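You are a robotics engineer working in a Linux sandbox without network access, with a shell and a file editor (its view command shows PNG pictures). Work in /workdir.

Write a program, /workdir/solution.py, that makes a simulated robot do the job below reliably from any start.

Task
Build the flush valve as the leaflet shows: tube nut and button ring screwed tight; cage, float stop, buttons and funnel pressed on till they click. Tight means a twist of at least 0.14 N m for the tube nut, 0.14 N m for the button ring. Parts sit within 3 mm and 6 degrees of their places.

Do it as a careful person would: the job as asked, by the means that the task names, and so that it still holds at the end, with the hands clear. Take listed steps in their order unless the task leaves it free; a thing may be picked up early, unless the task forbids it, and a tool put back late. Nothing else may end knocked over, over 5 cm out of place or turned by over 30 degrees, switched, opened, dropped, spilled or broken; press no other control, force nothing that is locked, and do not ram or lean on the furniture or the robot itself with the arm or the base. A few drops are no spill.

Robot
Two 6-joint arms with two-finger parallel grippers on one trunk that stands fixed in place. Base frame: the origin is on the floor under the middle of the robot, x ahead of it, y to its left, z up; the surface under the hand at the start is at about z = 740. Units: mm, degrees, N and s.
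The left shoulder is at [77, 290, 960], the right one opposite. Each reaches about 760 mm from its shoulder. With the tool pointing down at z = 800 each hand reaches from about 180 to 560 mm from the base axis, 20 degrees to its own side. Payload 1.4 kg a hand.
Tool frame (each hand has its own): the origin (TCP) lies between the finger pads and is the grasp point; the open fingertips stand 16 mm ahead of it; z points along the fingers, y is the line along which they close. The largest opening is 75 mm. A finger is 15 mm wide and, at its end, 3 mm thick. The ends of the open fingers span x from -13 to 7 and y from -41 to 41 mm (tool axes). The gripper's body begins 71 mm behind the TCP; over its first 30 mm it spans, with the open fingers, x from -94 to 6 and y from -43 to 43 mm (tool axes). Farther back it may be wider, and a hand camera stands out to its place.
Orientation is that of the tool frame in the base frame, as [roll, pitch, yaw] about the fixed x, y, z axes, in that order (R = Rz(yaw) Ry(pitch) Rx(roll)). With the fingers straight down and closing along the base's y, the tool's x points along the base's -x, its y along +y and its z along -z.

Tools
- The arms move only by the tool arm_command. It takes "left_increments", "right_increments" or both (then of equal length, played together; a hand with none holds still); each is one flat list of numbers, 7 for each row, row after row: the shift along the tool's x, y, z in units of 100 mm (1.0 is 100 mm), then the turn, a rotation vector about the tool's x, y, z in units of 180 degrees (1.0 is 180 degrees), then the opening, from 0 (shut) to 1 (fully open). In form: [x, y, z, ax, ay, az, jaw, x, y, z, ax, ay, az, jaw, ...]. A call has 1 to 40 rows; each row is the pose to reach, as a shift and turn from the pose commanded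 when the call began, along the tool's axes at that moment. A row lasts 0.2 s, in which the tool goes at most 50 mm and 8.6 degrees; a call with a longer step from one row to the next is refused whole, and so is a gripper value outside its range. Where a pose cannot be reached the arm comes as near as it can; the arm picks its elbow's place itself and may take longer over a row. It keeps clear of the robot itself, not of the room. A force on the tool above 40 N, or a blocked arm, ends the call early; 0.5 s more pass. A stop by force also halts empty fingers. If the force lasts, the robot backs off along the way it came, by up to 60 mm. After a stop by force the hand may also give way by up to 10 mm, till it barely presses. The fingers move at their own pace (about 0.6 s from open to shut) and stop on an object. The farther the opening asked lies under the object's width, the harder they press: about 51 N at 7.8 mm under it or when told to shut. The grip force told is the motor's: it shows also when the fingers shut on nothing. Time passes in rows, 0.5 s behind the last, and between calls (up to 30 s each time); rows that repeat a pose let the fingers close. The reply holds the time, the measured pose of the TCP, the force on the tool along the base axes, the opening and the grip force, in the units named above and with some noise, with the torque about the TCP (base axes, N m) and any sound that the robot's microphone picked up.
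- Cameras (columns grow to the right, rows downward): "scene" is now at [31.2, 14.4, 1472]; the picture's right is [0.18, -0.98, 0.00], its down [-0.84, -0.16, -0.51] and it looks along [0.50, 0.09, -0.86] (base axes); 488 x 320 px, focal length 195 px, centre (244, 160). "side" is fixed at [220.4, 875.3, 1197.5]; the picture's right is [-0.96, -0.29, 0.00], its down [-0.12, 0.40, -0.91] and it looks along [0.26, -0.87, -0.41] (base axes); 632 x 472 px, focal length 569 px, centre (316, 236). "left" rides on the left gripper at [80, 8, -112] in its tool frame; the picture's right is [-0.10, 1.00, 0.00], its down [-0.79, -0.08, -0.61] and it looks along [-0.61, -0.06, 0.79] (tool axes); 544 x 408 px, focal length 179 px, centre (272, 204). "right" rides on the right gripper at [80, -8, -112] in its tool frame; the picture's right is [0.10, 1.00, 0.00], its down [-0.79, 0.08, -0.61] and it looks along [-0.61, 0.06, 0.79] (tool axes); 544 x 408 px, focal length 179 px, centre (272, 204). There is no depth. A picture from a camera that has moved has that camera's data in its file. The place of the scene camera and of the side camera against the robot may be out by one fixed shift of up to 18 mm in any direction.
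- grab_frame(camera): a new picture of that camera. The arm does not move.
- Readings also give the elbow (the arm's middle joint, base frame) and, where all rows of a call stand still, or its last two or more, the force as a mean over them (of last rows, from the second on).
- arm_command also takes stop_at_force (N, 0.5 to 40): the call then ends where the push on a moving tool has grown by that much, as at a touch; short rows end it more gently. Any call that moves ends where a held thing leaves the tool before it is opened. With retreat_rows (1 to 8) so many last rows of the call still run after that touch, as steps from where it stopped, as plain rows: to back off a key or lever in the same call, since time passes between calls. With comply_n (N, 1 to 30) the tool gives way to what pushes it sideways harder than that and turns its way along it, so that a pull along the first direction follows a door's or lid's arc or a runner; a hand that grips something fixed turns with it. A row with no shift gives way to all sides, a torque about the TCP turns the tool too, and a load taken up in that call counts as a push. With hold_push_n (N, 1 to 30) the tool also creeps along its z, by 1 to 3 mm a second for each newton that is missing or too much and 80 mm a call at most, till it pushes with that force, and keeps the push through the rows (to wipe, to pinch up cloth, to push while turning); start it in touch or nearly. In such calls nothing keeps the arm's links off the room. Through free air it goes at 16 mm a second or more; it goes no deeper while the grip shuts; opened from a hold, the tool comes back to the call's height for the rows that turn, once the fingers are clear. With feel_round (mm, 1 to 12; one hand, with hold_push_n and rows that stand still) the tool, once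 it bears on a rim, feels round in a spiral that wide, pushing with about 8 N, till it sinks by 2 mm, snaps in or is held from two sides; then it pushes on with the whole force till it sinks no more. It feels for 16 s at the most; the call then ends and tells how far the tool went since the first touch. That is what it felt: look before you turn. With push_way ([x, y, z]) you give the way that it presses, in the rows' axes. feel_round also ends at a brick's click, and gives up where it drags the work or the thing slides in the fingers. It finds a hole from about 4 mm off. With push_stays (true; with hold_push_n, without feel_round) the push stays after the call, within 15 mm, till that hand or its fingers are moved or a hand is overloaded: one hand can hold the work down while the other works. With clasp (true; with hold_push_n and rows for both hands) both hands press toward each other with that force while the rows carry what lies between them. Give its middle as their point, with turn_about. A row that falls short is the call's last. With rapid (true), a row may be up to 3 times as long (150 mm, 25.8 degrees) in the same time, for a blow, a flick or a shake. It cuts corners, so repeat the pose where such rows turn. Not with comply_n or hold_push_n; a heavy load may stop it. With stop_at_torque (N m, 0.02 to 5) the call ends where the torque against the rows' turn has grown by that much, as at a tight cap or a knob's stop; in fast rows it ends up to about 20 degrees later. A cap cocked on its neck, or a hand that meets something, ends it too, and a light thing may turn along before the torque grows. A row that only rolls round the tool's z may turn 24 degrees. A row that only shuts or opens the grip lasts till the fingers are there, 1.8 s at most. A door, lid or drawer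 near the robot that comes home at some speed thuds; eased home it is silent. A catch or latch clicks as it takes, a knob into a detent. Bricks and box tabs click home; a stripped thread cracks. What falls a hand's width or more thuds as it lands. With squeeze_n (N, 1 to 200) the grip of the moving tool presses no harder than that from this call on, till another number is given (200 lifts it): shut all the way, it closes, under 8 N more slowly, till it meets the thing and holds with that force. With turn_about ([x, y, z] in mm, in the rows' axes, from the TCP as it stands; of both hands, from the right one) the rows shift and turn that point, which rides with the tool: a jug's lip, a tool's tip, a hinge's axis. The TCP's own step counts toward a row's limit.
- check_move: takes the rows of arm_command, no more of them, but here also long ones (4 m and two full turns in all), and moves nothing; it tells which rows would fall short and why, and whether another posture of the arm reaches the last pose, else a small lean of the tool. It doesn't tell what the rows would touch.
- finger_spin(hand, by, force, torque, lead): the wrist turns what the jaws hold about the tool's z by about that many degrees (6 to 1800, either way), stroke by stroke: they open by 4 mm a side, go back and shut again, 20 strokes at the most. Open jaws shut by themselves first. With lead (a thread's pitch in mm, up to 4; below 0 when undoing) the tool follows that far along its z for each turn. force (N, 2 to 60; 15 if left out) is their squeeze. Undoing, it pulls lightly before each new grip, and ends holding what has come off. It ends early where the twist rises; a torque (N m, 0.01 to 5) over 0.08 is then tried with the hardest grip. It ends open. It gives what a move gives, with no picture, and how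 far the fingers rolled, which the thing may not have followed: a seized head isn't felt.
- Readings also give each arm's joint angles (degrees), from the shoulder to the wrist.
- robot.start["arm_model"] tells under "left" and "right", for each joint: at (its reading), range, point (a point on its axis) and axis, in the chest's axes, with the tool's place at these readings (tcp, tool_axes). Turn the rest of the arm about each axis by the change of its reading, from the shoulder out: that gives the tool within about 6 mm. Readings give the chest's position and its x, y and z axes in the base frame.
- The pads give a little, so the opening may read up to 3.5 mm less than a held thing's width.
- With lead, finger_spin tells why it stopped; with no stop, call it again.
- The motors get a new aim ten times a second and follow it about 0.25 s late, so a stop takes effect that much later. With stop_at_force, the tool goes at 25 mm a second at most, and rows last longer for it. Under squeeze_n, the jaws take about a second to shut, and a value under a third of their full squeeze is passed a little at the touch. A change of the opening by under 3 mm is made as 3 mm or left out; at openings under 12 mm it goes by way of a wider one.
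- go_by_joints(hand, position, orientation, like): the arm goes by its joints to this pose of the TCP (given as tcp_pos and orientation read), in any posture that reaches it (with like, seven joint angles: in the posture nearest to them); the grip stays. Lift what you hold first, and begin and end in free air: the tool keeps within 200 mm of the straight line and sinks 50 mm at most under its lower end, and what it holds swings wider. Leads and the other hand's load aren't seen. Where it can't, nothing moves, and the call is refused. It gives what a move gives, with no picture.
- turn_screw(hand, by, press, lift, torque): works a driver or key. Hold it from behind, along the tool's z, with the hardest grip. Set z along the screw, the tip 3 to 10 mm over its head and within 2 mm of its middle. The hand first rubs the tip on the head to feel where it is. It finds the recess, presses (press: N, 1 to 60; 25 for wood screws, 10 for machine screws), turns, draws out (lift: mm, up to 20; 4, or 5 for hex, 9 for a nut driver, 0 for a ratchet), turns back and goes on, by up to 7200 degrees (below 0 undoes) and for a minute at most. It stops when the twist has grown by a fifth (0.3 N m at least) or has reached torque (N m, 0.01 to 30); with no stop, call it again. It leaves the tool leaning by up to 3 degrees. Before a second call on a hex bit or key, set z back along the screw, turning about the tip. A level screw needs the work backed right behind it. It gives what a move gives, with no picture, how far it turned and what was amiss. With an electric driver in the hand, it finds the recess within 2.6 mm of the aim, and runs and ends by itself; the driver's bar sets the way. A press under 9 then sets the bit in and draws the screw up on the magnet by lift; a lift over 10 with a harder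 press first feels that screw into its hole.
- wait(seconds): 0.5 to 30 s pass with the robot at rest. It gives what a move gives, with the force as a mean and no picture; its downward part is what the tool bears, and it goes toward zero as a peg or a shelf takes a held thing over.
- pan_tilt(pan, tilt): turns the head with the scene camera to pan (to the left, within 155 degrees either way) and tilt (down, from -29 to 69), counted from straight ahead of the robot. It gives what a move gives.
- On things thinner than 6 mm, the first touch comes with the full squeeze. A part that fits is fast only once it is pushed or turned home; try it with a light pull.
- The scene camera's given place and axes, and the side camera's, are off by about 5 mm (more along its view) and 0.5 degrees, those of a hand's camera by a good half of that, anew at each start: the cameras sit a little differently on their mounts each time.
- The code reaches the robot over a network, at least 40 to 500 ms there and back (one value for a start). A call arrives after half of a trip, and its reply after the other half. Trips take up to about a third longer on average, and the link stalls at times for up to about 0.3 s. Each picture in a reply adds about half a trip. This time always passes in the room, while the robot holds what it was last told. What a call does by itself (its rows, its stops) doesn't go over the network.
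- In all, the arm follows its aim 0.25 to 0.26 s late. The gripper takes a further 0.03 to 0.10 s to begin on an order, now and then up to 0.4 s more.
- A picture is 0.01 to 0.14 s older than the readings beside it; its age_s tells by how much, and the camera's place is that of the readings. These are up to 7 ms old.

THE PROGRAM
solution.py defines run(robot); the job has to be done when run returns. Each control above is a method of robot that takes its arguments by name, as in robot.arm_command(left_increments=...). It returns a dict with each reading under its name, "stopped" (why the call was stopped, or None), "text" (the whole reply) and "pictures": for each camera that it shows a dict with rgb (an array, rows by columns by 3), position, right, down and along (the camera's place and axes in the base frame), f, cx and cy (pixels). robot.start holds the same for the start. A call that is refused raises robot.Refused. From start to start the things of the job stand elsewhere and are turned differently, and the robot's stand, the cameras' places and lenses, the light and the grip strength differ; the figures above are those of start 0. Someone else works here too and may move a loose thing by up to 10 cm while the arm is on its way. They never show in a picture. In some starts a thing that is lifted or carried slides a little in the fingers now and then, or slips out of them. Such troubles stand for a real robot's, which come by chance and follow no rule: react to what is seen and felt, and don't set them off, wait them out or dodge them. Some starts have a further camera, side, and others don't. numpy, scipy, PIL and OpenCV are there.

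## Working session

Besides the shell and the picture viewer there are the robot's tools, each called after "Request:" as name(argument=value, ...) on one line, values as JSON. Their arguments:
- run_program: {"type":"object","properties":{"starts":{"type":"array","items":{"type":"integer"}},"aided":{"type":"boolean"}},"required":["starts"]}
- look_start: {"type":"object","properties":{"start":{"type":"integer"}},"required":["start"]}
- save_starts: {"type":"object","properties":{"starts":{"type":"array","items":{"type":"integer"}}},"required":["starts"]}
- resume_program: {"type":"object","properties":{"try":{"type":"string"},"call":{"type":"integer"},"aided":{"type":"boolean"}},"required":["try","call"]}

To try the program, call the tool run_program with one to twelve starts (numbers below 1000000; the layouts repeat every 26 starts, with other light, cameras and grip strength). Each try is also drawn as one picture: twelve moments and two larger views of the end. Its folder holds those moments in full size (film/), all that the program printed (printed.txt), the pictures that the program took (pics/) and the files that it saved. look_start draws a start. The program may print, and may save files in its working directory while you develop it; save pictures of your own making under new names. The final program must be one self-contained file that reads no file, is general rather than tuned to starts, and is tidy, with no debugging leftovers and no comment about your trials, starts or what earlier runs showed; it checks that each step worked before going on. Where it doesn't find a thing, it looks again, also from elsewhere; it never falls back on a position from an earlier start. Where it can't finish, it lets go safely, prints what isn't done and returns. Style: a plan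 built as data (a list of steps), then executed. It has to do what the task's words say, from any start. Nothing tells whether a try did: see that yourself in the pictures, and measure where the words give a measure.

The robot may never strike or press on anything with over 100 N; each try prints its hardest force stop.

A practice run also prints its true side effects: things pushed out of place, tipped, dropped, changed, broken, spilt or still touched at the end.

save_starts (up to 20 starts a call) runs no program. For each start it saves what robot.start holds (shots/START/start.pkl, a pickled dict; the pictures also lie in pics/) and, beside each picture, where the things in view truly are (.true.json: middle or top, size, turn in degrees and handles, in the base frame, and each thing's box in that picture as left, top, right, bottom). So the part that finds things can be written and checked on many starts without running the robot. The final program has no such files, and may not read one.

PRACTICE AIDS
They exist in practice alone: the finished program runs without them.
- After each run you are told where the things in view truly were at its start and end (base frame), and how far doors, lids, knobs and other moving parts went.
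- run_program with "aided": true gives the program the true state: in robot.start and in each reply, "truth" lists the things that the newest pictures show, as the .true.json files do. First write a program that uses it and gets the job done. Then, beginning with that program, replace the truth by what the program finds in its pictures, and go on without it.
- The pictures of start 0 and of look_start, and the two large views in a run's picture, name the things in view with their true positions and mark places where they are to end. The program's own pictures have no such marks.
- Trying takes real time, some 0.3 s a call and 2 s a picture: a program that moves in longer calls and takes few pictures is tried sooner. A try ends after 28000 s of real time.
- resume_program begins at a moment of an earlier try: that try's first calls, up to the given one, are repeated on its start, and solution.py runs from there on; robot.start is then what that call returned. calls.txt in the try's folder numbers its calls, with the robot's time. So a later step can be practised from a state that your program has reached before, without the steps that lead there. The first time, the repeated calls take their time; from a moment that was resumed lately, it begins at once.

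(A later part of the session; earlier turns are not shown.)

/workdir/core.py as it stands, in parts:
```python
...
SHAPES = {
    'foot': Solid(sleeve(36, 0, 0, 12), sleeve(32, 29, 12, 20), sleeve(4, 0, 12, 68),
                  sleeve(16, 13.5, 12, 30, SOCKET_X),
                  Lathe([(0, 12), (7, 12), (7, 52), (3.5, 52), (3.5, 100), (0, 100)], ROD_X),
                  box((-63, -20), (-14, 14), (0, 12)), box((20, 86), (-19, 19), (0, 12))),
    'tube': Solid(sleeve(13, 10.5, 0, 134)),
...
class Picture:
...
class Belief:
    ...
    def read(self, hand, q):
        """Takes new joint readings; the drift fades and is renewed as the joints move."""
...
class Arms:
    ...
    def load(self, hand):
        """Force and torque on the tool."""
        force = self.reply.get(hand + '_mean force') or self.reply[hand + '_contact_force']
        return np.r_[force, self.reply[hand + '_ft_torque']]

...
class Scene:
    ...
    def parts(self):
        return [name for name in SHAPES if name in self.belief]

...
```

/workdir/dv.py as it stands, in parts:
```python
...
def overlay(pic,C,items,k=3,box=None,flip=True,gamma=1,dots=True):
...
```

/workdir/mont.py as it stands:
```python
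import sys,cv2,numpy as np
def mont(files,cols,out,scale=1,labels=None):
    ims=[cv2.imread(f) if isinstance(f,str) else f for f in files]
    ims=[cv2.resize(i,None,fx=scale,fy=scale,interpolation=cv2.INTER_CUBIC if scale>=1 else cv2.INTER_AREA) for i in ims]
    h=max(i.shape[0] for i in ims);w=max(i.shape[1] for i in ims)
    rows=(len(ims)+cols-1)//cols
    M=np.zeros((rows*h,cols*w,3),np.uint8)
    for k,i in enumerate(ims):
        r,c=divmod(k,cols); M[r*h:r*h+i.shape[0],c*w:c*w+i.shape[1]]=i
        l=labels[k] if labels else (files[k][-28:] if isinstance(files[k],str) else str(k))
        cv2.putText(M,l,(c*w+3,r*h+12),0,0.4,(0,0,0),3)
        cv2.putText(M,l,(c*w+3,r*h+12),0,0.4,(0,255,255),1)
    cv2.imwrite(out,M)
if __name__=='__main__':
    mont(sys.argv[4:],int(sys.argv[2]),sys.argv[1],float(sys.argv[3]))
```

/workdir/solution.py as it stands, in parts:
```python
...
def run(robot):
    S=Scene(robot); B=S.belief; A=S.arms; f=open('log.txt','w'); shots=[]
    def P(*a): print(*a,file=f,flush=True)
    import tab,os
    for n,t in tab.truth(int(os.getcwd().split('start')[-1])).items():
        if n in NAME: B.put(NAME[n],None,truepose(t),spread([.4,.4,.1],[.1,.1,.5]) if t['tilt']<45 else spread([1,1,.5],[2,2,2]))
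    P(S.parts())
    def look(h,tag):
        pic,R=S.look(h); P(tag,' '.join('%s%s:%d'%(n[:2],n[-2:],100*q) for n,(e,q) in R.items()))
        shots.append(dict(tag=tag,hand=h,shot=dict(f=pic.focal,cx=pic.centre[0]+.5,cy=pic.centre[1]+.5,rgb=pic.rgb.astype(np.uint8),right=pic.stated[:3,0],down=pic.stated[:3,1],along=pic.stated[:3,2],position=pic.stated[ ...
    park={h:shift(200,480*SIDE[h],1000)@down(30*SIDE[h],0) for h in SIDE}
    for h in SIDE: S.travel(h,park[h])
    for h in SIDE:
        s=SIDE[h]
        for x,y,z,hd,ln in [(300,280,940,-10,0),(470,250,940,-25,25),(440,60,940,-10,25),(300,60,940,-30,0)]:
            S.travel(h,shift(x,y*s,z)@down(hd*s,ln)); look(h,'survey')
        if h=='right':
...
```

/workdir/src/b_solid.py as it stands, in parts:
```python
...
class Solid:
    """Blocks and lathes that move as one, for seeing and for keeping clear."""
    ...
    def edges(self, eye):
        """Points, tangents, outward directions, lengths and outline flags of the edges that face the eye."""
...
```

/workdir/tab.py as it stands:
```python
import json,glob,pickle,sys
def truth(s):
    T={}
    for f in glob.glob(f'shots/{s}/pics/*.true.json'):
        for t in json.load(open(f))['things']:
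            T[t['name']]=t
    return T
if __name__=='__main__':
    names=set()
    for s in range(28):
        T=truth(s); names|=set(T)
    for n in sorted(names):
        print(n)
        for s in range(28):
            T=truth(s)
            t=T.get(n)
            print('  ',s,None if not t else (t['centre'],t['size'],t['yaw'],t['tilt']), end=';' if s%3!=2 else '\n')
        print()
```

```bash
cd /workdir && cat src/f_arms.py src/g_scene.py dv.py build.py fake.py
```

```text
# ---------------------------------------------------------------- moving the arms

STIFFNESS = np.array([80, 80, 80, 25, 10, 10.0])      # N m per radian
FULL_OPENING = 75.0


class Trouble(Exception):
    """A step went wrong in a way that another attempt may mend."""


def ease(path, mm, degrees):
    """Where along a dense list of poses the rows fall (as fractional indices), starting and ending at half pace."""
    step = inv(path[:-1]) @ path[1:]
    angle = deg(np.arccos(((np.trace(step, axis1=1, axis2=2) - 2) / 2).clip(-1, 1)))
    length = np.r_[0, np.maximum(norm(step[:, :3, 3], axis=1) / mm, angle / degrees).cumsum()]
    pace = np.r_[0.5, np.ones(max(int(np.ceil(length[-1] - 1)), 0)), 0.5] if length[-1] > 0.5 else np.ones(1)
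    return np.interp(pace.cumsum() / pace.sum() * length[-1], length, np.arange(len(path)))


class Arms:
    """Sends rows, keeps track of the commanded poses and hands the readings to the belief."""

    def __init__(self, robot, belief):
        self.robot, self.belief, self.reply = robot, belief, robot.start
        self.aim = {hand: self.read_pose(hand) for hand in SIDE}
        self.jaw = {hand: min(self.opening(hand), FULL_OPENING) for hand in SIDE}
        self.lag = {hand: np.zeros((2, 6)) for hand in SIDE}
        self.heard = ''
        self.take(robot.start)

    def read_pose(self, hand):
        R = Rotation.from_euler('xyz', self.reply[hand + '_orientation'], degrees=True)
        return pose(R.as_matrix(), self.reply[hand + '_tcp_pos'])

    def joints(self, hand):
        return self.belief.joints[hand]

    def opening(self, hand):
        return self.reply[hand + '_opening']

    def load(self, hand):
        """Force and torque on the tool."""
        force = self.reply.get(hand + '_mean force') or self.reply[hand + '_contact_force']
        return np.r_[force, self.reply[hand + '_ft_torque']]

    def take(self, reply):
        self.reply = reply
        self.heard += reply['text']
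        for hand in SIDE:
            self.belief.read(hand, joints_for(hand, self.read_pose(hand)))

    def send(self, hand, poses, hold=1, **options):
        """Plays commanded poses; tells whether the arm was let run to the end."""
        poses = list(poses) + [poses[-1]] * hold
        before = self.joints(hand)
        for first in range(0, len(poses), 40):
            rows = [np.r_[log(inv(self.aim[hand]) @ T) / np.repeat([100, np.pi], 3), self.jaw[hand] / FULL_OPENING]
                    for T in poses[first:first + 40]]
            self.take(self.robot.arm_command(**{hand + '_increments': np.ravel(rows).tolist()}, **options))
            self.aim[hand] = poses[first + len(rows) - 1]
            if self.reply['stopped'] or 'as far as the arm can' in self.reply['text']:
                self.aim[hand] = self.read_pose(hand)
                return False
        self.moved = self.joints(hand) - before
        return True

    def commanded(self, hand):
        return joints_for(hand, self.aim[hand])

    def learn_lag(self, hand):
        """Notes how far each joint trails its command after a free move one way or the other."""
        trail = self.commanded(hand) - self.joints(hand)
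        for row, sign in zip(self.lag[hand], (-1, 1)):
            row += (sign * self.moved > 0.7) * 0.3 * (trail - row).clip(-1, 1)

    def lead(self, hand, q):
        """The command that brings the joints to q in spite of their friction."""
        step, trail = q - self.joints(hand), self.commanded(hand) - self.joints(hand)
        sliding = np.where(step < 0, *self.lag[hand])
        extra = (sliding - trail) * (1 - np.exp(-abs(step) / 0.2))
        return q + trail + np.where((abs(step) > 1) | (extra * step > 0), extra, 0)

    def sweep(self, hand, stations, hold=1, mm=42.0, **options):
        """Moves the command by the joints through a list of joint angles."""
        poses, a = [], self.commanded(hand)
        for b in stations:
            at = ease(links(hand, np.linspace(a, b, 41))[-1], mm, 7.5) / 40
            poses += list(links(hand, a + at[:, None] * (b - a))[-1])
            a = b
        return self.send(hand, poses, hold, **options)

    def follow(self, hand, path, mm=12.0, hold=1, push=None, **options):
        """Takes the true tool along a dense list of poses; push is a further command offset in the joints."""
        at = ease(path, mm, 7.0)
        q = self.belief.reach(hand, path)
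        q = np.stack([np.interp(at, np.arange(len(path)), column) for column in q.T], 1)
        trail, now, rows = self.commanded(hand) - self.joints(hand), self.joints(hand), []
        for goal in q:
            step = goal - now
            extra = (np.where(step < 0, *self.lag[hand]) - trail) * (1 - np.exp(-abs(step) / 0.2))
            trail, now = trail + np.where((abs(step) > 1) | (extra * step > 0), extra, 0), goal
            rows.append(goal + trail)
        return self.sweep_rows(hand, np.array(rows), hold, **options)

    def sweep_rows(self, hand, rows, hold=1, **options):
        poses = []
        for T in links(hand, rows.clip(JOINT_MIN - 3, JOINT_MAX + 0.5))[-1]:
            last = poses[-1] if poses else self.aim[hand]
            x = log(inv(last) @ T)
            count = int(max(norm(x[:3]) / 48, deg(norm(x[3:])) / 8.3)) + 1
            poses += list(between(last, T, np.arange(1, count + 1) / count))
        return self.send(hand, poses, hold, **options)

    def line(self, hand, T, **options):
        """Takes the true tool straight to T."""
        return self.follow(hand, between(self.belief[hand], T, np.linspace(0, 1, 9)), **options)

    def grip(self, hand, opening, squeeze=200):
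        self.jaw[hand] = float(np.clip(opening, 0, FULL_OPENING))
        self.send(hand, [self.aim[hand]], hold=0, squeeze_n=squeeze)


# ---------------------------------------------------------------- the scene

class Scene:
    def __init__(self, robot):
        self.robot = robot
        self.belief = Belief([*SHAPES, 'left camera', 'right camera', 'head'])
        self.arms = Arms(robot, self.belief)
        self.fixtures = []
        self.random = np.random.default_rng(0)
        for hand in SIDE:
            mount = inv(self.arms.read_pose(hand)) @ Picture(robot.start['pictures'][hand]).stated
            self.belief.put(hand + ' camera', hand, mount, spread(3, 0.3))

    def parts(self):
        return [name for name in SHAPES if name in self.belief]

    def root(self, name):
        """The hand that carries a part, or None."""
        while name not in (None, *SIDE):
            name = self.belief.parent[name]
        return name

    def gripper(self, hand, camera=True):
        return gripper(hand, round(self.arms.opening(hand)), camera)

    def arm_solids(self, hand, q, opening=None):
        """The solids of an arm and of what it carries, with their poses at the readings q."""
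        belief = self.belief
        frames = [belief.base(hand) @ T for T in links(hand, q + belief.bend(hand, q))]
        held = [(SHAPES[name], frames[-1] @ inv(belief[hand]) @ belief[name])
                for name in self.parts() if self.root(name) == hand]
        fingers = self.gripper(hand) if opening is None else gripper(hand, round(opening))
        return [(fingers, frames[-1]), *held, *((solid, frames[k]) for k, solid in ARM_LINKS)]

    def standing(self, but=()):
        return self.fixtures + [(SHAPES[name], self.belief[name]) for name in self.parts()
                                if name not in but and not self.root(name)]

    def room(self, hand, q, obstacles, opening=None, arm=None):
        """The gap that the arm keeps at each of the readings q; arm is the other arm's solids."""
        solids, gaps = self.arm_solids(hand, q, opening), FAR
        for k, (solid, poses) in enumerate(solids):
            near = obstacles + [(TRUNK, np.eye(4))] * (k < len(solids) - 3)
            gaps = np.min([gaps + 0 * q[:, 0], clearance(solid, poses, near), headroom(solid, poses)], axis=0)
            if arm:
                gaps = np.minimum(gaps, (clearance(solid, poses, arm) - 8) * FAR / (FAR - 8))
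        return gaps

    def other_arm(self, hand):
        return self.arm_solids(OTHER[hand], self.arms.joints(OTHER[hand]))

    def route(self, hand, goal, tries=60):
        """Joint stations that lead to the goal in free air, or None."""
        start, obstacles, arm = self.arms.joints(hand), self.standing(), self.other_arm(hand)
        ends = self.room(hand, np.array([start, goal]), obstacles, arm=arm)
        if ends[1] < 0:
            return None
        places, known = self.belief.tool(hand, np.array([start, goal])), {}

        def free(a, b):
            key = a.tobytes() + b.tobytes()
            if key not in known:
                q = np.linspace(a, b, int(abs(b - a).max() / 2.5) + 3)
                away = norm(self.belief.tool(hand, q)[:, None, :3, 3] - places[:, :3, 3], axis=2)
                wanted = np.minimum(18, (ends - 1.5 + 0.12 * away).min(1))
                known[key] = (self.room(hand, q, obstacles, arm=arm) >= wanted).all()
            return known[key]

        def raised(k, height, jitter=0.0):
            q = self.belief.reach(hand, shift(z=max(height - places[k, 2, 3], 25)) @ places[k])
            return (q + jitter * self.random.normal(size=6)).clip(JOINT_MIN + 4, JOINT_MAX - 4)

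        ups = [[[]] + [[raised(k, z)] for z in (0, 880, 940, 1000, 1070)] for k in (0, 1)]
        ways = [a + b for a in ups[0] for b in ups[1]]
        ways += [ups[0][self.random.integers(6)] + [raised(k % 2, 1020, 22.0)] + ups[1][self.random.integers(6)]
                 for k in range(tries)]
        ways = [[start, *way, goal] for way in ways]
        for way in sorted(ways, key=lambda w: norm(np.diff(w, axis=0), axis=1).sum() + 12 * len(w)):
            if all(free(a, b) for a, b in zip(way, way[1:])):
                return way[1:]
        return None

    def travel(self, hand, T, mm=42.0):
        arms, goal = self.arms, self.belief.reach(hand, T)
        way = self.route(hand, goal)
        if way is None:
            raise Trouble('no free way for the %s hand' % hand)
        off = log(inv(arms.aim[hand]) @ arms.read_pose(hand))
        if norm(off[:3]) > 10 or deg(norm(off[3:])) > 3:
            arms.aim[hand] = arms.read_pose(hand)
        sliding = np.where(goal < ([arms.joints(hand)] + way)[-2], *arms.lag[hand])
        if not arms.sweep(hand, way[:-1] + [goal + sliding], mm=mm):
            raise Trouble('the %s hand was stopped on its way' % hand)
        arms.learn_lag(hand)

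    def view(self, hand, point, merit, distances=(130, 170, 220), but=(), arm=None):
        """The pose from which the hand's camera sees the point best; merit rates the directions to the camera."""
        mount = self.belief.local[hand + ' camera']
        rays = np.array([(turn('y', -a) @ turn('x', b))[:3, 2] for a, b in ((12, 0), (14, -28), (14, 28), (33, -38), (33, 38))])
        spots = mount[:3, 3] + np.multiply.outer(distances, rays).reshape(-1, 3)
        heading, lean = np.mgrid[-180:180:15, -25:81:13].reshape(2, -1)
        poses = (shift(*point) @ down(heading, lean)[:, None] @ shift(*-spots.T)).reshape(-1, 4, 4)
        q = self.belief.reach(hand, poses)
        eyes = carry(poses, mount[:3, 3])
        depth = carry(inv(poses @ mount), point)[:, 2]
        score = merit(unit(eyes - point)) - np.log(depth) - norm(q - self.arms.joints(hand), axis=1) / 400
        keep = (joint_margin(q) > 4) & np.isfinite(score)
        arm = self.other_arm(hand) if arm is None else arm
        for solid, T in self.standing(but) + arm[:1]:
            keep[keep] = ~solid.hides(carry(inv(T), eyes[keep]), carry(inv(T), point))
        order = np.flatnonzero(keep)[np.argsort(-score[keep])]
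        for first in range(0, len(order), 60):
            batch = order[first:first + 60]
            batch = batch[self.room(hand, q[batch], self.standing(), arm=arm) > 15]
            if len(batch):
                return poses[batch[0]]
        return None

    def look(self, hand):
        shot = self.robot.grab_frame(camera=hand)['pictures'][hand]
        return self.study(Picture(shot), hand)

    def study(self, picture, hand):
        solids = {name: (SHAPES[name], COLOUR[name]) for name in self.parts()}
        arms = [(self.gripper(hand, False), self.belief[hand])] + self.other_arm(hand)[:1] + self.other_arm(hand)[-3:]

        @lru_cache(maxsize=1)
        def placed(belief):
            return {name: (SHAPES[name], belief[name]) for name in solids if name in SHAPES}

        def screens(belief, name):
            return [v for n, v in placed(belief).items() if n != name] + [(arms[0][0], belief[hand])] + arms[1:]

        belief, rating = align(self.belief, picture, hand + ' camera', solids, screens)
        vars(self.belief).update(vars(belief))
        return picture, rating
"""dev helpers"""
import os
os.environ['OMP_NUM_THREADS']=os.environ['OPENBLAS_NUM_THREADS']='1'
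import build
if not os.path.exists('/workdir/core.py') or open('/workdir/core.py').read()!=build.source(): open('/workdir/core.py','w').write(build.source())
from core import *
import core,pickle,time,glob,sys
from mont import mont
np.set_printoptions(precision=2,suppress=True,linewidth=170)
NAME={'valve foot':'foot','overflow tube':'tube','tube nut':'nut','valve seal':'seal','valve piston':'piston','ring float':'ring float','valve cage':'cage','side float':'side float','float stop':'float stop','valve cover':'cover','button ring':'button ring','large flush button':'large button','small flush button':'small button','overflow funnel':'funnel'}
def readpose(r,h): return pose(Rotation.from_euler('xyz',r[h+'_orientation'],degrees=True).as_matrix(),r[h+'_tcp_pos'])
def truepose(t):
    n=NAME[t['name']]; R=turn('z',t['yaw'])
    if t['tilt']>45: R=R@turn('x',90)
    T=shift(*t['centre'])@R@shift(*-SHAPES[n].middle)
    if t['tilt']<45 and t['foot_top_z'][0]<741: T[2,3]=TABLE
    return T
def overlay(pic,C,items,k=3,box=None,flip=True,gamma=1,dots=True):
    h,w=pic.rgb.shape[:2]; x0,y0,x1,y1=[int(v) for v in (box if box is not None else (0,0,w,h))]; x0,y0=max(0,x0),max(0,y0)
    im=cv2.resize((255*(pic.rgb[y0:y1,x0:x1,::-1]/255)**gamma).astype(np.uint8),None,fx=k,fy=k,interpolation=cv2.INTER_CUBIC).copy()
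    for i,(s,T) in enumerate(items):
        e=pic.edges(C,s,T,items[:i]+items[i+1:])
        if e is None or not dots: continue
        for u,o in zip(e.pixels,e.outline): cv2.circle(im,tuple(int(v) for v in (((u-[x0,y0]+.5)*k-.5)*8)),6,(255,0,255) if o else (0,255,0),-1,cv2.LINE_AA,3)
    return im[::-1,::-1].copy() if flip else im
import glob
def source(): return ''.join(open(f).read() for f in sorted(glob.glob('/workdir/src/*.py')))
if __name__=='__main__': open('/workdir/core.py','w').write(source())
"""kinematic stand-in for the robot, to catch exceptions before a run"""
from dv import *
class Fake:
    class Refused(Exception): pass
    def __init__(s,start):
        s.start=pickle.load(open(f'/workdir/shots/{start}/start.pkl','rb')); s.r=dict(s.start); s.T={h:readpose(s.r,h) for h in SIDE}; s.t=0
    def arm_command(s,**k):
        for h in SIDE:
            if h+'_increments' in k:
                R=np.reshape(k[h+'_increments'],(-1,7)); assert len(R)<=40; Ts=[np.eye(4)]+[exp(r[:6]*np.repeat([100,np.pi],3)) for r in R]
                for a,b in zip(Ts,Ts[1:]): x=log(inv(a)@b); assert norm(x[:3])<=50 and deg(norm(x[3:]))<=8.6,x
                s.T[h]=s.T[h]@Ts[-1]; s.t+=.2*len(R)+.6
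                s.r={**s.r,h+'_tcp_pos':list(s.T[h][:3,3]),h+'_orientation':list(Rotation.from_matrix(s.T[h][:3,:3]).as_euler('xyz',degrees=True)),h+'_opening':R[-1,6]*75,'stopped':None,'time_s':s.t}
        return s.r
    def grab_frame(s,camera):
        p=dict(s.start['pictures'][camera]); p['rgb']=p['rgb']*0+128; return {'pictures':{camera:p}}
```

```bash
cd /workdir && sed -i "s#f'shots/#f'/workdir/shots/#" tab.py && python3 -c "
import tab
for s in range(26):
    T=tab.truth(s)
    for n,t in T.items():
        if 'leaf' in n or 'sheet' in n or 'instr' in n: print(s,n,t['centre'],t['yaw'],t['size'],'foot',T['valve foot']['centre'],T['valve foot']['yaw'], len(T))
print(list(T))
"
```

```text
1 leaflet [693.0, -58.0, 873.0] -94.0 [420.0, 193.0, 265.0] foot [487.0, -53.0, 790.0] 89.0 15
6 leaflet [739.0, -107.0, 873.0] -133.0 [420.0, 193.0, 265.0] foot [359.0, 18.0, 790.0] -31.0 15
24 leaflet [760.0, 157.0, 873.0] -94.0 [420.0, 193.0, 265.0] foot [460.0, 34.0, 790.0] 83.0 15
['valve foot', 'valve seal', 'valve piston', 'ring float', 'overflow tube', 'side float', 'valve cover', 'tube nut', 'valve cage', 'float stop', 'button ring', 'large flush button', 'small flush button', 'overflow funnel']
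```

```bash
cd /workdir && python3 -c "
import tab
for s in (22,5,7,2,4,9):
    T=tab.truth(s); print(s,[(n[-8:],int(t['centre'][0]),int(t['centre'][1])) for n,t in T.items()])
"; ls shots/22/pics
```

```text
22 [('lve foot', 401, 263), ('lve seal', 547, 265), ('e piston', 627, 259), ('ng float', 576, 396), ('low tube', 518, -11), ('de float', 559, 464), ('ve cover', 517, -334), ('tube nut', 550, 76), ('lve cage', 734, 363), ('oat stop', 406, 403), ('ton ring', 439, -138), ('h button', 446, 58), ('h button', 504, -187), ('w funnel', 666, 140)]
5 [('lve foot', 539, 80), ('lve seal', 393, 286), ('e piston', 550, 372), ('ng float', 400, 378), ('low tube', 691, -9), ('de float', 437, 472), ('ve cover', 675, -260), ('tube nut', 552, -142), ('lve cage', 635, 289), ('oat stop', 365, 108), ('ton ring', 432, 41), ('h button', 619, -145), ('h button', 510, -43), ('w funnel', 547, -238)]
7 [('lve foot', 547, 212), ('lve seal', 368, 428), ('e piston', 472, -50), ('ng float', 266, 348), ('low tube', 564, -81), ('de float', 386, -30), ('ve cover', 403, -309), ('tube nut', 318, 103), ('lve cage', 422, 246), ('oat stop', 470, 107), ('ton ring', 285, -293), ('h button', 364, 30), ('h button', 299, -80), ('w funnel', 391, -128)]
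2 [('lve foot', 501, 58), ('lve seal', 329, 111), ('e piston', 504, 245), ('ng float', 606, -109), ('low tube', 543, -123), ('de float', 376, 245), ('ve cover', 343, -351), ('tube nut', 522, -46), ('lve cage', 335, 493), ('oat stop', 353, 186), ('ton ring', 500, -395), ('h button', 496, -106), ('h button', 320, -51), ('w funnel', 538, -195)]
4 [('lve foot', 483, 337), ('lve seal', 261, 14), ('e piston', 353, 227), ('ng float', 468, 13), ('low tube', 466, -152), ('de float', 620, 307), ('ve cover', 341, -97), ('tube nut', 336, -363), ('lve cage', 350, 321), ('oat stop', 465, 81), ('ton ring', 462, -227), ('h button', 529, -103), ('h button', 511, -294), ('w funnel', 371, -252)]
9 [('lve foot', 302, -160), ('lve seal', 654, 64), ('e piston', 533, -2), ('ng float', 305, 152), ('low tube', 558, -352), ('de float', 394, 35), ('ve cover', 370, -441), ('tube nut', 381, -202), ('lve cage', 477, 206), ('oat stop', 467, 118), ('ton ring', 507, -267), ('h button', 572, -493), ('h button', 628, -184), ('w funnel', 452, -141)]
000_left.json
000_left.png
000_left.true.json
000_right.json
000_right.png
000_right.true.json
000_scene.json
000_scene.png
000_scene.true.json
000_side.json
000_side.png
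000_side.true.json
```

View /workdir/shots/22/pics/000_scene.png

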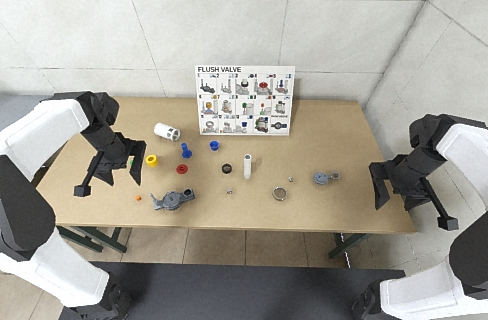

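```bash
cd /workdir && python3 - <<'E'
s=open('solution.py').read()
s=s.replace("    P(S.parts())\n","    P(S.parts())\n    S.fixtures.append((Solid(box((700 if '22' in os.getcwd()[-2:] else 765,1000),(-260,300),(740,1010))),np.eye(4)))\n")
open('solution.py','w').write(s)
E
```

```text
(no output)
```

Request:
run_program(starts=[5,22], aided=true)

```text
start 5: the program ran to its end; ended at 208 s after 122 calls; force stops 0; side effects: none; picture: runs/011_start5/film.png
truly, at the start (base frame, mm): valve foot middle [539.0, 80.0, 790.0], turned 89.0 degrees; valve seal middle [393.0, 286.0, 747.0], turned 127.0 degrees; valve piston middle [550.0, 372.0, 774.0], turned 162.0 degrees; ring float middle [400.0, 378.0, 755.0], turned 42.0 degrees; overflow tube middle [691.0, -9.0, 807.0], turned -56.0 degrees; side float middle [437.0, 472.0, 754.0], turned 163.0 degrees; valve cover middle [675.0, -260.0, 755.0], turned -179.0 degrees; tube nut middle [552.0, -142.0, 747.0], turned 62.0 degrees; valve cage middle [635.0, 289.0, 768.0], turned -173.0 degrees; float stop middle [365.0, 108.0, 748.0], turned -26.0 degrees; button ring middle [432.0, 41.0, 747.0], turned -7.0 degrees; large flush button middle [619.0, -145.0, 749.0], turned 69.0 degrees; small flush button middle [510.0, -43.0, 747.0], turned 152.0 degrees; overflow funnel middle [547.0, -238.0, 753.0], turned 130.0 degrees
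truly, at the end (base frame, mm): valve foot middle [539.0, 80.0, 790.0], turned 89.0 degrees; valve seal middle [393.0, 286.0, 747.0], turned 127.0 degrees; valve piston middle [550.0, 372.0, 774.0], turned 162.0 degrees; ring float middle [400.0, 378.0, 755.0], turned 42.0 degrees; overflow tube middle [691.0, -9.0, 807.0], turned -56.0 degrees; side float middle [437.0, 472.0, 754.0], turned 163.0 degrees; valve cover middle [675.0, -260.0, 755.0], turned -179.0 degrees; tube nut middle [552.0, -142.0, 747.0], turned 62.0 degrees; valve cage middle [635.0, 289.0, 768.0], turned -173.0 degrees; float stop middle [365.0, 108.0, 748.0], turned -26.0 degrees; button ring middle [432.0, 41.0, 747.0], turned -7.0 degrees; large flush button middle [619.0, -145.0, 749.0], turned 69.0 degrees; small flush button middle [510.0, -43.0, 747.0], turned 152.0 degrees; overflow funnel middle [547.0, -238.0, 753.0], turned 130.0 degrees

start 22: the program ran to its end; ended at 208 s after 119 calls; force stops 0; side effects: none; picture: runs/011_start22/film.png
truly, at the start (base frame, mm): valve foot middle [401.0, 263.0, 790.0], turned -68.0 degrees; valve seal middle [547.0, 265.0, 747.0], turned 16.0 degrees; valve piston middle [627.0, 259.0, 774.0], turned -148.0 degrees; ring float middle [576.0, 396.0, 755.0], turned 17.0 degrees; overflow tube middle [518.0, -11.0, 807.0], turned -69.0 degrees; side float middle [559.0, 464.0, 754.0], turned -34.0 degrees; valve cover middle [517.0, -334.0, 755.0], turned -76.0 degrees; tube nut middle [550.0, 76.0, 747.0], turned -71.0 degrees; valve cage middle [734.0, 363.0, 768.0], turned 157.0 degrees; float stop middle [406.0, 403.0, 748.0], turned -173.0 degrees; button ring middle [439.0, -138.0, 747.0], turned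 153.0 degrees; large flush button middle [446.0, 58.0, 749.0], turned 40.0 degrees; small flush button middle [504.0, -187.0, 747.0], turned -176.0 degrees; overflow funnel middle [666.0, 140.0, 753.0], turned -106.0 degrees
truly, at the end (base frame, mm): valve foot middle [401.0, 263.0, 790.0], turned -68.0 degrees; valve seal middle [547.0, 265.0, 747.0], turned 16.0 degrees; valve piston middle [627.0, 259.0, 774.0], turned -148.0 degrees; ring float middle [576.0, 396.0, 755.0], turned 17.0 degrees; overflow tube middle [518.0, -11.0, 807.0], turned -69.0 degrees; side float middle [559.0, 464.0, 754.0], turned -34.0 degrees; valve cover middle [517.0, -334.0, 755.0], turned -76.0 degrees; tube nut middle [550.0, 76.0, 747.0], turned -71.0 degrees; valve cage middle [734.0, 363.0, 768.0], turned 157.0 degrees; float stop middle [406.0, 403.0, 748.0], turned -173.0 degrees; button ring middle [439.0, -138.0, 747.0], turned 153.0 degrees; large flush button middle [446.0, 58.0, 749.0], turned 40.0 degrees; small flush button middle [504.0, -187.0, 747.0], turned -176.0 degrees; overflow funnel middle [666.0, 140.0, 753.0], turned -106.0 degrees
```

```bash
cd /workdir && cut -c1-220 runs/011_start5/log.txt
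```

```text
['foot', 'tube', 'nut', 'seal', 'piston', 'ring float', 'cage', 'side float', 'float stop', 'cover', 'button ring', 'large button', 'small button', 'funnel']
survey foot:0 nuut:0 seal:88 riat:93 siat:97 flop:86 coer:57 bung:76 fuel:73
survey foot:62 tube:97 nuut:89 pion:84 cage:94 flop:96 coer:60 bung:81 laon:72 smon:35 fuel:82
survey foot:54 tube:76 nuut:78 pion:78 cage:83 coer:62 bung:75 laon:71 smon:23 fuel:86
survey foot:69 seal:83 pion:87 riat:91 cage:86 flop:89 bung:81 smon:36
   0.1 [ 0.  -1.7  2.4]
foot foot:43 tube:88 nuut:80 coer:63 bung:82 laon:60 smon:0 fuel:54
   0.03 [ 1.  -0.7  3. ]
foot foot:45 tube:84 nuut:90 flop:96 coer:58 bung:72 laon:70 smon:20 fuel:52
   0.04 [ 1.  -2.1  3.6]
foot foot:40 tube:79 cage:72 coer:39 laon:84
   0.03 [-0.9 -0.   0. ]
foot foot:35 tube:72 seal:86 pion:85 riat:97 cage:77 siat:88
   0.03 [2.8 1.8 0.4]
seal foot:51 tube:90 nuut:0 seal:67 flop:82 coer:39 bung:74 smon:68 fuel:41
   0.03 [ 2.1 -0.4  0.1]
seal foot:51 tube:73 nuut:49 seal:48 flop:83 coer:66 bung:78 laon:51 smon:52
   0.03 [ 1.5 -0.6  0.1]
piston pion:28 cage:99 siat:86
   0.03 [1.3 0.4 2.6]
piston pion:48 cage:76
   0.02 [-1.2  1.9 -1.5]
cage tube:69 cage:41 coer:65 bung:59 laon:52
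   0.03 [-3.3  0.7 -2.8]
cage foot:64 tube:87 seal:74 pion:9 cage:70 flop:67 coer:51
   0.04 [-1.2  0.7  0.8]
button ring flop:87 bung:65
   0.03 [-0.5  0.2 -5.4]
button ring nuut:40 flop:78 bung:65 fuel:57
survey foot:49 nuut:83 seal:85 pion:85 riat:96 cage:62 siat:81 flop:81 bung:80 fuel:80
survey foot:53 tube:68 nuut:65 seal:85 pion:78 riat:97 cage:74 siat:82 flop:88 coer:65 bung:79 laon:78 smon:22 fuel:81
survey foot:56 tube:76 nuut:75 seal:83 pion:85 riat:93 cage:77 siat:74 flop:95 coer:64 bung:80 laon:74 smon:40 fuel:83
survey foot:78 nuut:82 siat:18 coer:59 bung:80 laon:80 smon:23 fuel:81
fine [-0.2  0.9  0.1] [ 0.1  0.1 -0.6] [-0.  -0.5 -1.5]
fine [-0.   0.2  2.4] [ 0.6  0.7 -0.5] [-0.9 -0.5 -2.4]
fine [ 0.4 -2.  -1.5] [0.7 1.1 2.3] [-0.6  1.3  0.3]
fine [-0.9  1.   1.7] [ 1.  -0.1 -1. ] [ 0.3  0.6 -1.1]
fine [-0.3  0.1 -1.4] [-1.1 -0.6 -0. ] [-0.2 -0.1  1.9]
fine [-0.4 -0.9  0.6] [-0.1 -0.1 -0.3] [ 0.4  0.4 -0. ]
fine [-0.6 -0.7 -2.2] [-0.7 -0.3  0.4] [ 0.1 -0.1  0.9]
fine [0.  1.2 0.6] [ 0.2 -0.1  0.1] [-0.7 -0.8 -0.1]
fine [-0.9 -0.6 -1.4] [0.  0.6 2.3] [0.4 0.5 0.3]
fine [-0.2 -0.9  0.7] [ 0.6 -0.6 -1. ] [-0.7  0.1 -1.7]
fine [ 0.1 -1.1 -0.3] [0.9 0.5 1.4] [-0.5 -0.1 -0.5]
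fine [0.2 0.8 1.4] [ 0.1 -0.2  0.9] [-0.2 -0.2  2. ]
fine [-0.1  0.8 -0.7] [ 0.3 -0.1 -0.8] [-0.1  0.2 -1. ]
fine [ 0.6 -0.1  1.3] [-0.2 -0.6 -0.3] [-0.7 -0.4  0.7]
{'left': array([[ 0.01, -0.06,  0.04, -0.28, -0.2 , -0.05],
       [ 0.15,  0.36,  0.09,  0.13,  0.35,  0.21]]), 'right': array([[-0.03, -0.19,  0.07, -0.35, -0.16, -0.01],
       [-0.01,  0.22,  0.15,  0.02,  0.05,  0.19]])}
   0.1 [-1.5  1.5  1.9]
foot foot:36 pion:83 riat:83 cage:61
   0.03 [ 0.4 -0.3  3.9]
foot foot:46 tube:69 pion:89 cage:71 siat:86
   0.03 [ 0.4 -0.5  0.9]
foot foot:46 tube:69 pion:89 cage:69 siat:91
   0.03 [0.  3.2 2.9]
foot foot:43 seal:82 pion:98 riat:96 siat:97 bung:73 smon:36
   0.02 [-2.2 -0.3  0.7]
tube foot:34 tube:82 seal:83 pion:85 riat:53 cage:71 siat:76 flop:68 bung:77 smon:2
   0.02 [-0.3  0.4 -5.2]
tube foot:26 tube:88 pion:80 cage:67 siat:89
   0.08 [-0.8 -0.  -1.8]
nut foot:48 tube:71 nuut:79 seal:45 pion:75 riat:79 cage:33 siat:72 flop:38 coer:32 bung:72 laon:80 smon:52 fuel:43
   0.03 [0.3 0.7 2.3]
nut nuut:64 coer:66 laon:65 fuel:43
   0.03 [0.3 2.  1.9]
cover coer:44
   0.03 [-1.4 -1.7 -4.1]
cover coer:51
   0.03 [-0.   1.8 -0.4]
cover coer:31
   0.03 [1.7 0.4 1.5]
cover foot:53 tube:76 nuut:63 seal:70 pion:52 riat:75 cage:56 coer:43 bung:87 laon:73 smon:46
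   0.05 [-0.   0.9  1.2]
small button foot:42 tube:74 nuut:42 seal:78 riat:84 cage:61 siat:74 flop:83 bung:65 smon:29
   0.03 [-0.6 -0.6  0.2]
small button foot:34 tube:79 nuut:87 coer:65 laon:68 smon:24 fuel:66
   0.02 [1.3 2.1 4. ]
funnel foot:54 tube:92 nuut:72 seal:35 pion:76 riat:77 cage:51 flop:25 coer:38 bung:86 laon:81 smon:54 fuel:68
   0.03 [-0.8 -0.4 -0.3]
funnel coer:63 fuel:64
```

```bash
cd /workdir && cat > v1.py <<'E'
from dv import *
def crops(run,names,k=None,dots=False,size=440):
    sh=pickle.load(open(run+'/close.pkl','rb')); out=[]
    for s in sh:
        if s['tag'] in names:
            n=s['tag']; B=s['belief']; pic=Picture(s['shot']); C=B[s['hand']+' camera']
            e=pic.edges(C,SHAPES[n],B[n])
            if e is None: continue
            lo,hi=e.pixels.min(0),e.pixels.max(0); c=(lo+hi)/2; r=(hi-lo).max()/2+10
            x0,y0=max(0,int(c[0]-r)),max(0,int(c[1]-r))
            im=overlay(pic,C,[(SHAPES[n],B[n])],k=size/(2*r),box=(x0,y0,x0+2*r,y0+2*r),dots=dots,gamma=.8)
            pad=np.zeros((size,size,3),np.uint8); im=im[:size,:size]; pad[:im.shape[0],:im.shape[1]]=im; out.append(pad)
    return out
def grid(ims,cols,path):
    while len(ims)%cols: ims=ims+[ims[0]*0]
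    cv2.imwrite(path,np.vstack([np.hstack(ims[i:i+cols]) for i in range(0,len(ims),cols)]))
if __name__=='__main__':
    names=sys.argv[2].split(','); ims=[]
    for r in ('runs/011_start5','runs/011_start22'): ims+=crops(r,names,dots=int(sys.argv[3]),size=int(sys.argv[4]))
    grid(ims,int(sys.argv[5]),sys.argv[1])
E
python3 v1.py v/a.png foot 0 480 4
```

```text
(no output)
```

View /workdir/v/a.png

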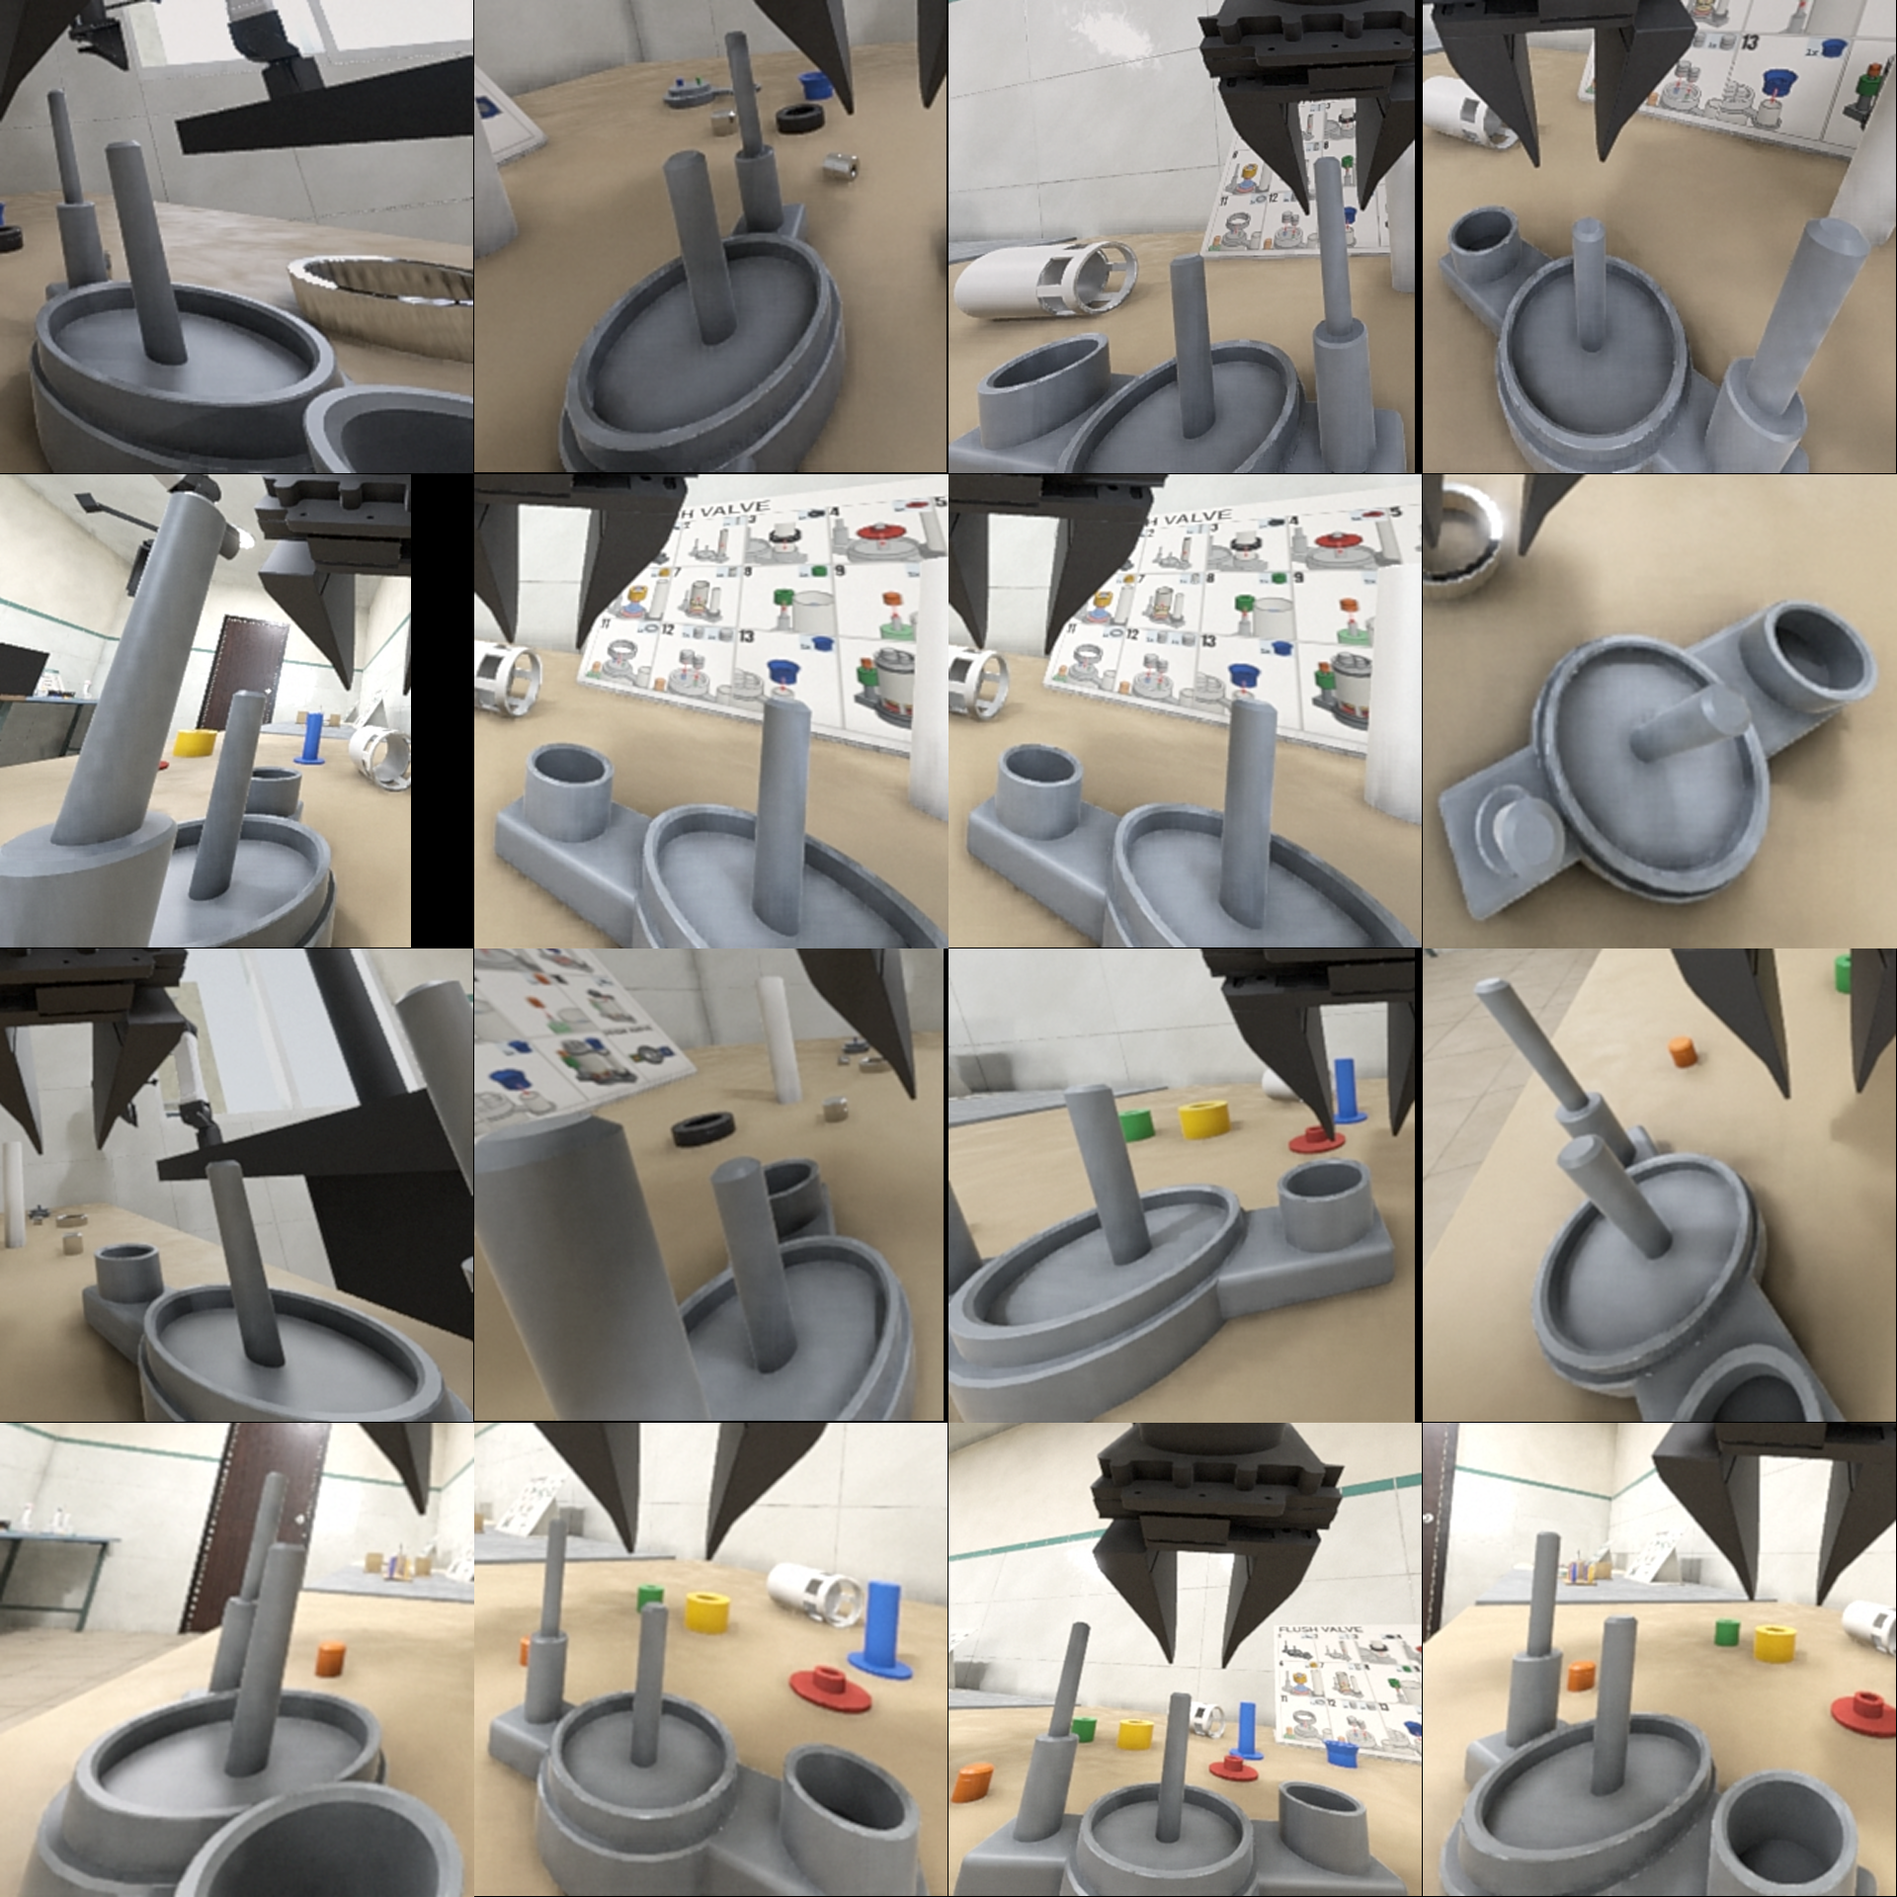

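```bash
cd /workdir && python3 - <<'E'
from v1 import *
ims=[]
for r in ('runs/011_start5','runs/011_start22'): ims+=crops(r,['foot'],dots=1,size=640)
grid([ims[i] for i in (3,7,10,11,13,15)],3,'v/a.png')
ims=[]
for r in ('runs/011_start5','runs/011_start22'): ims+=crops(r,['cover'],dots=0,size=480)
grid(ims,4,'v/b.png')
E
```

```text
(no output)
```

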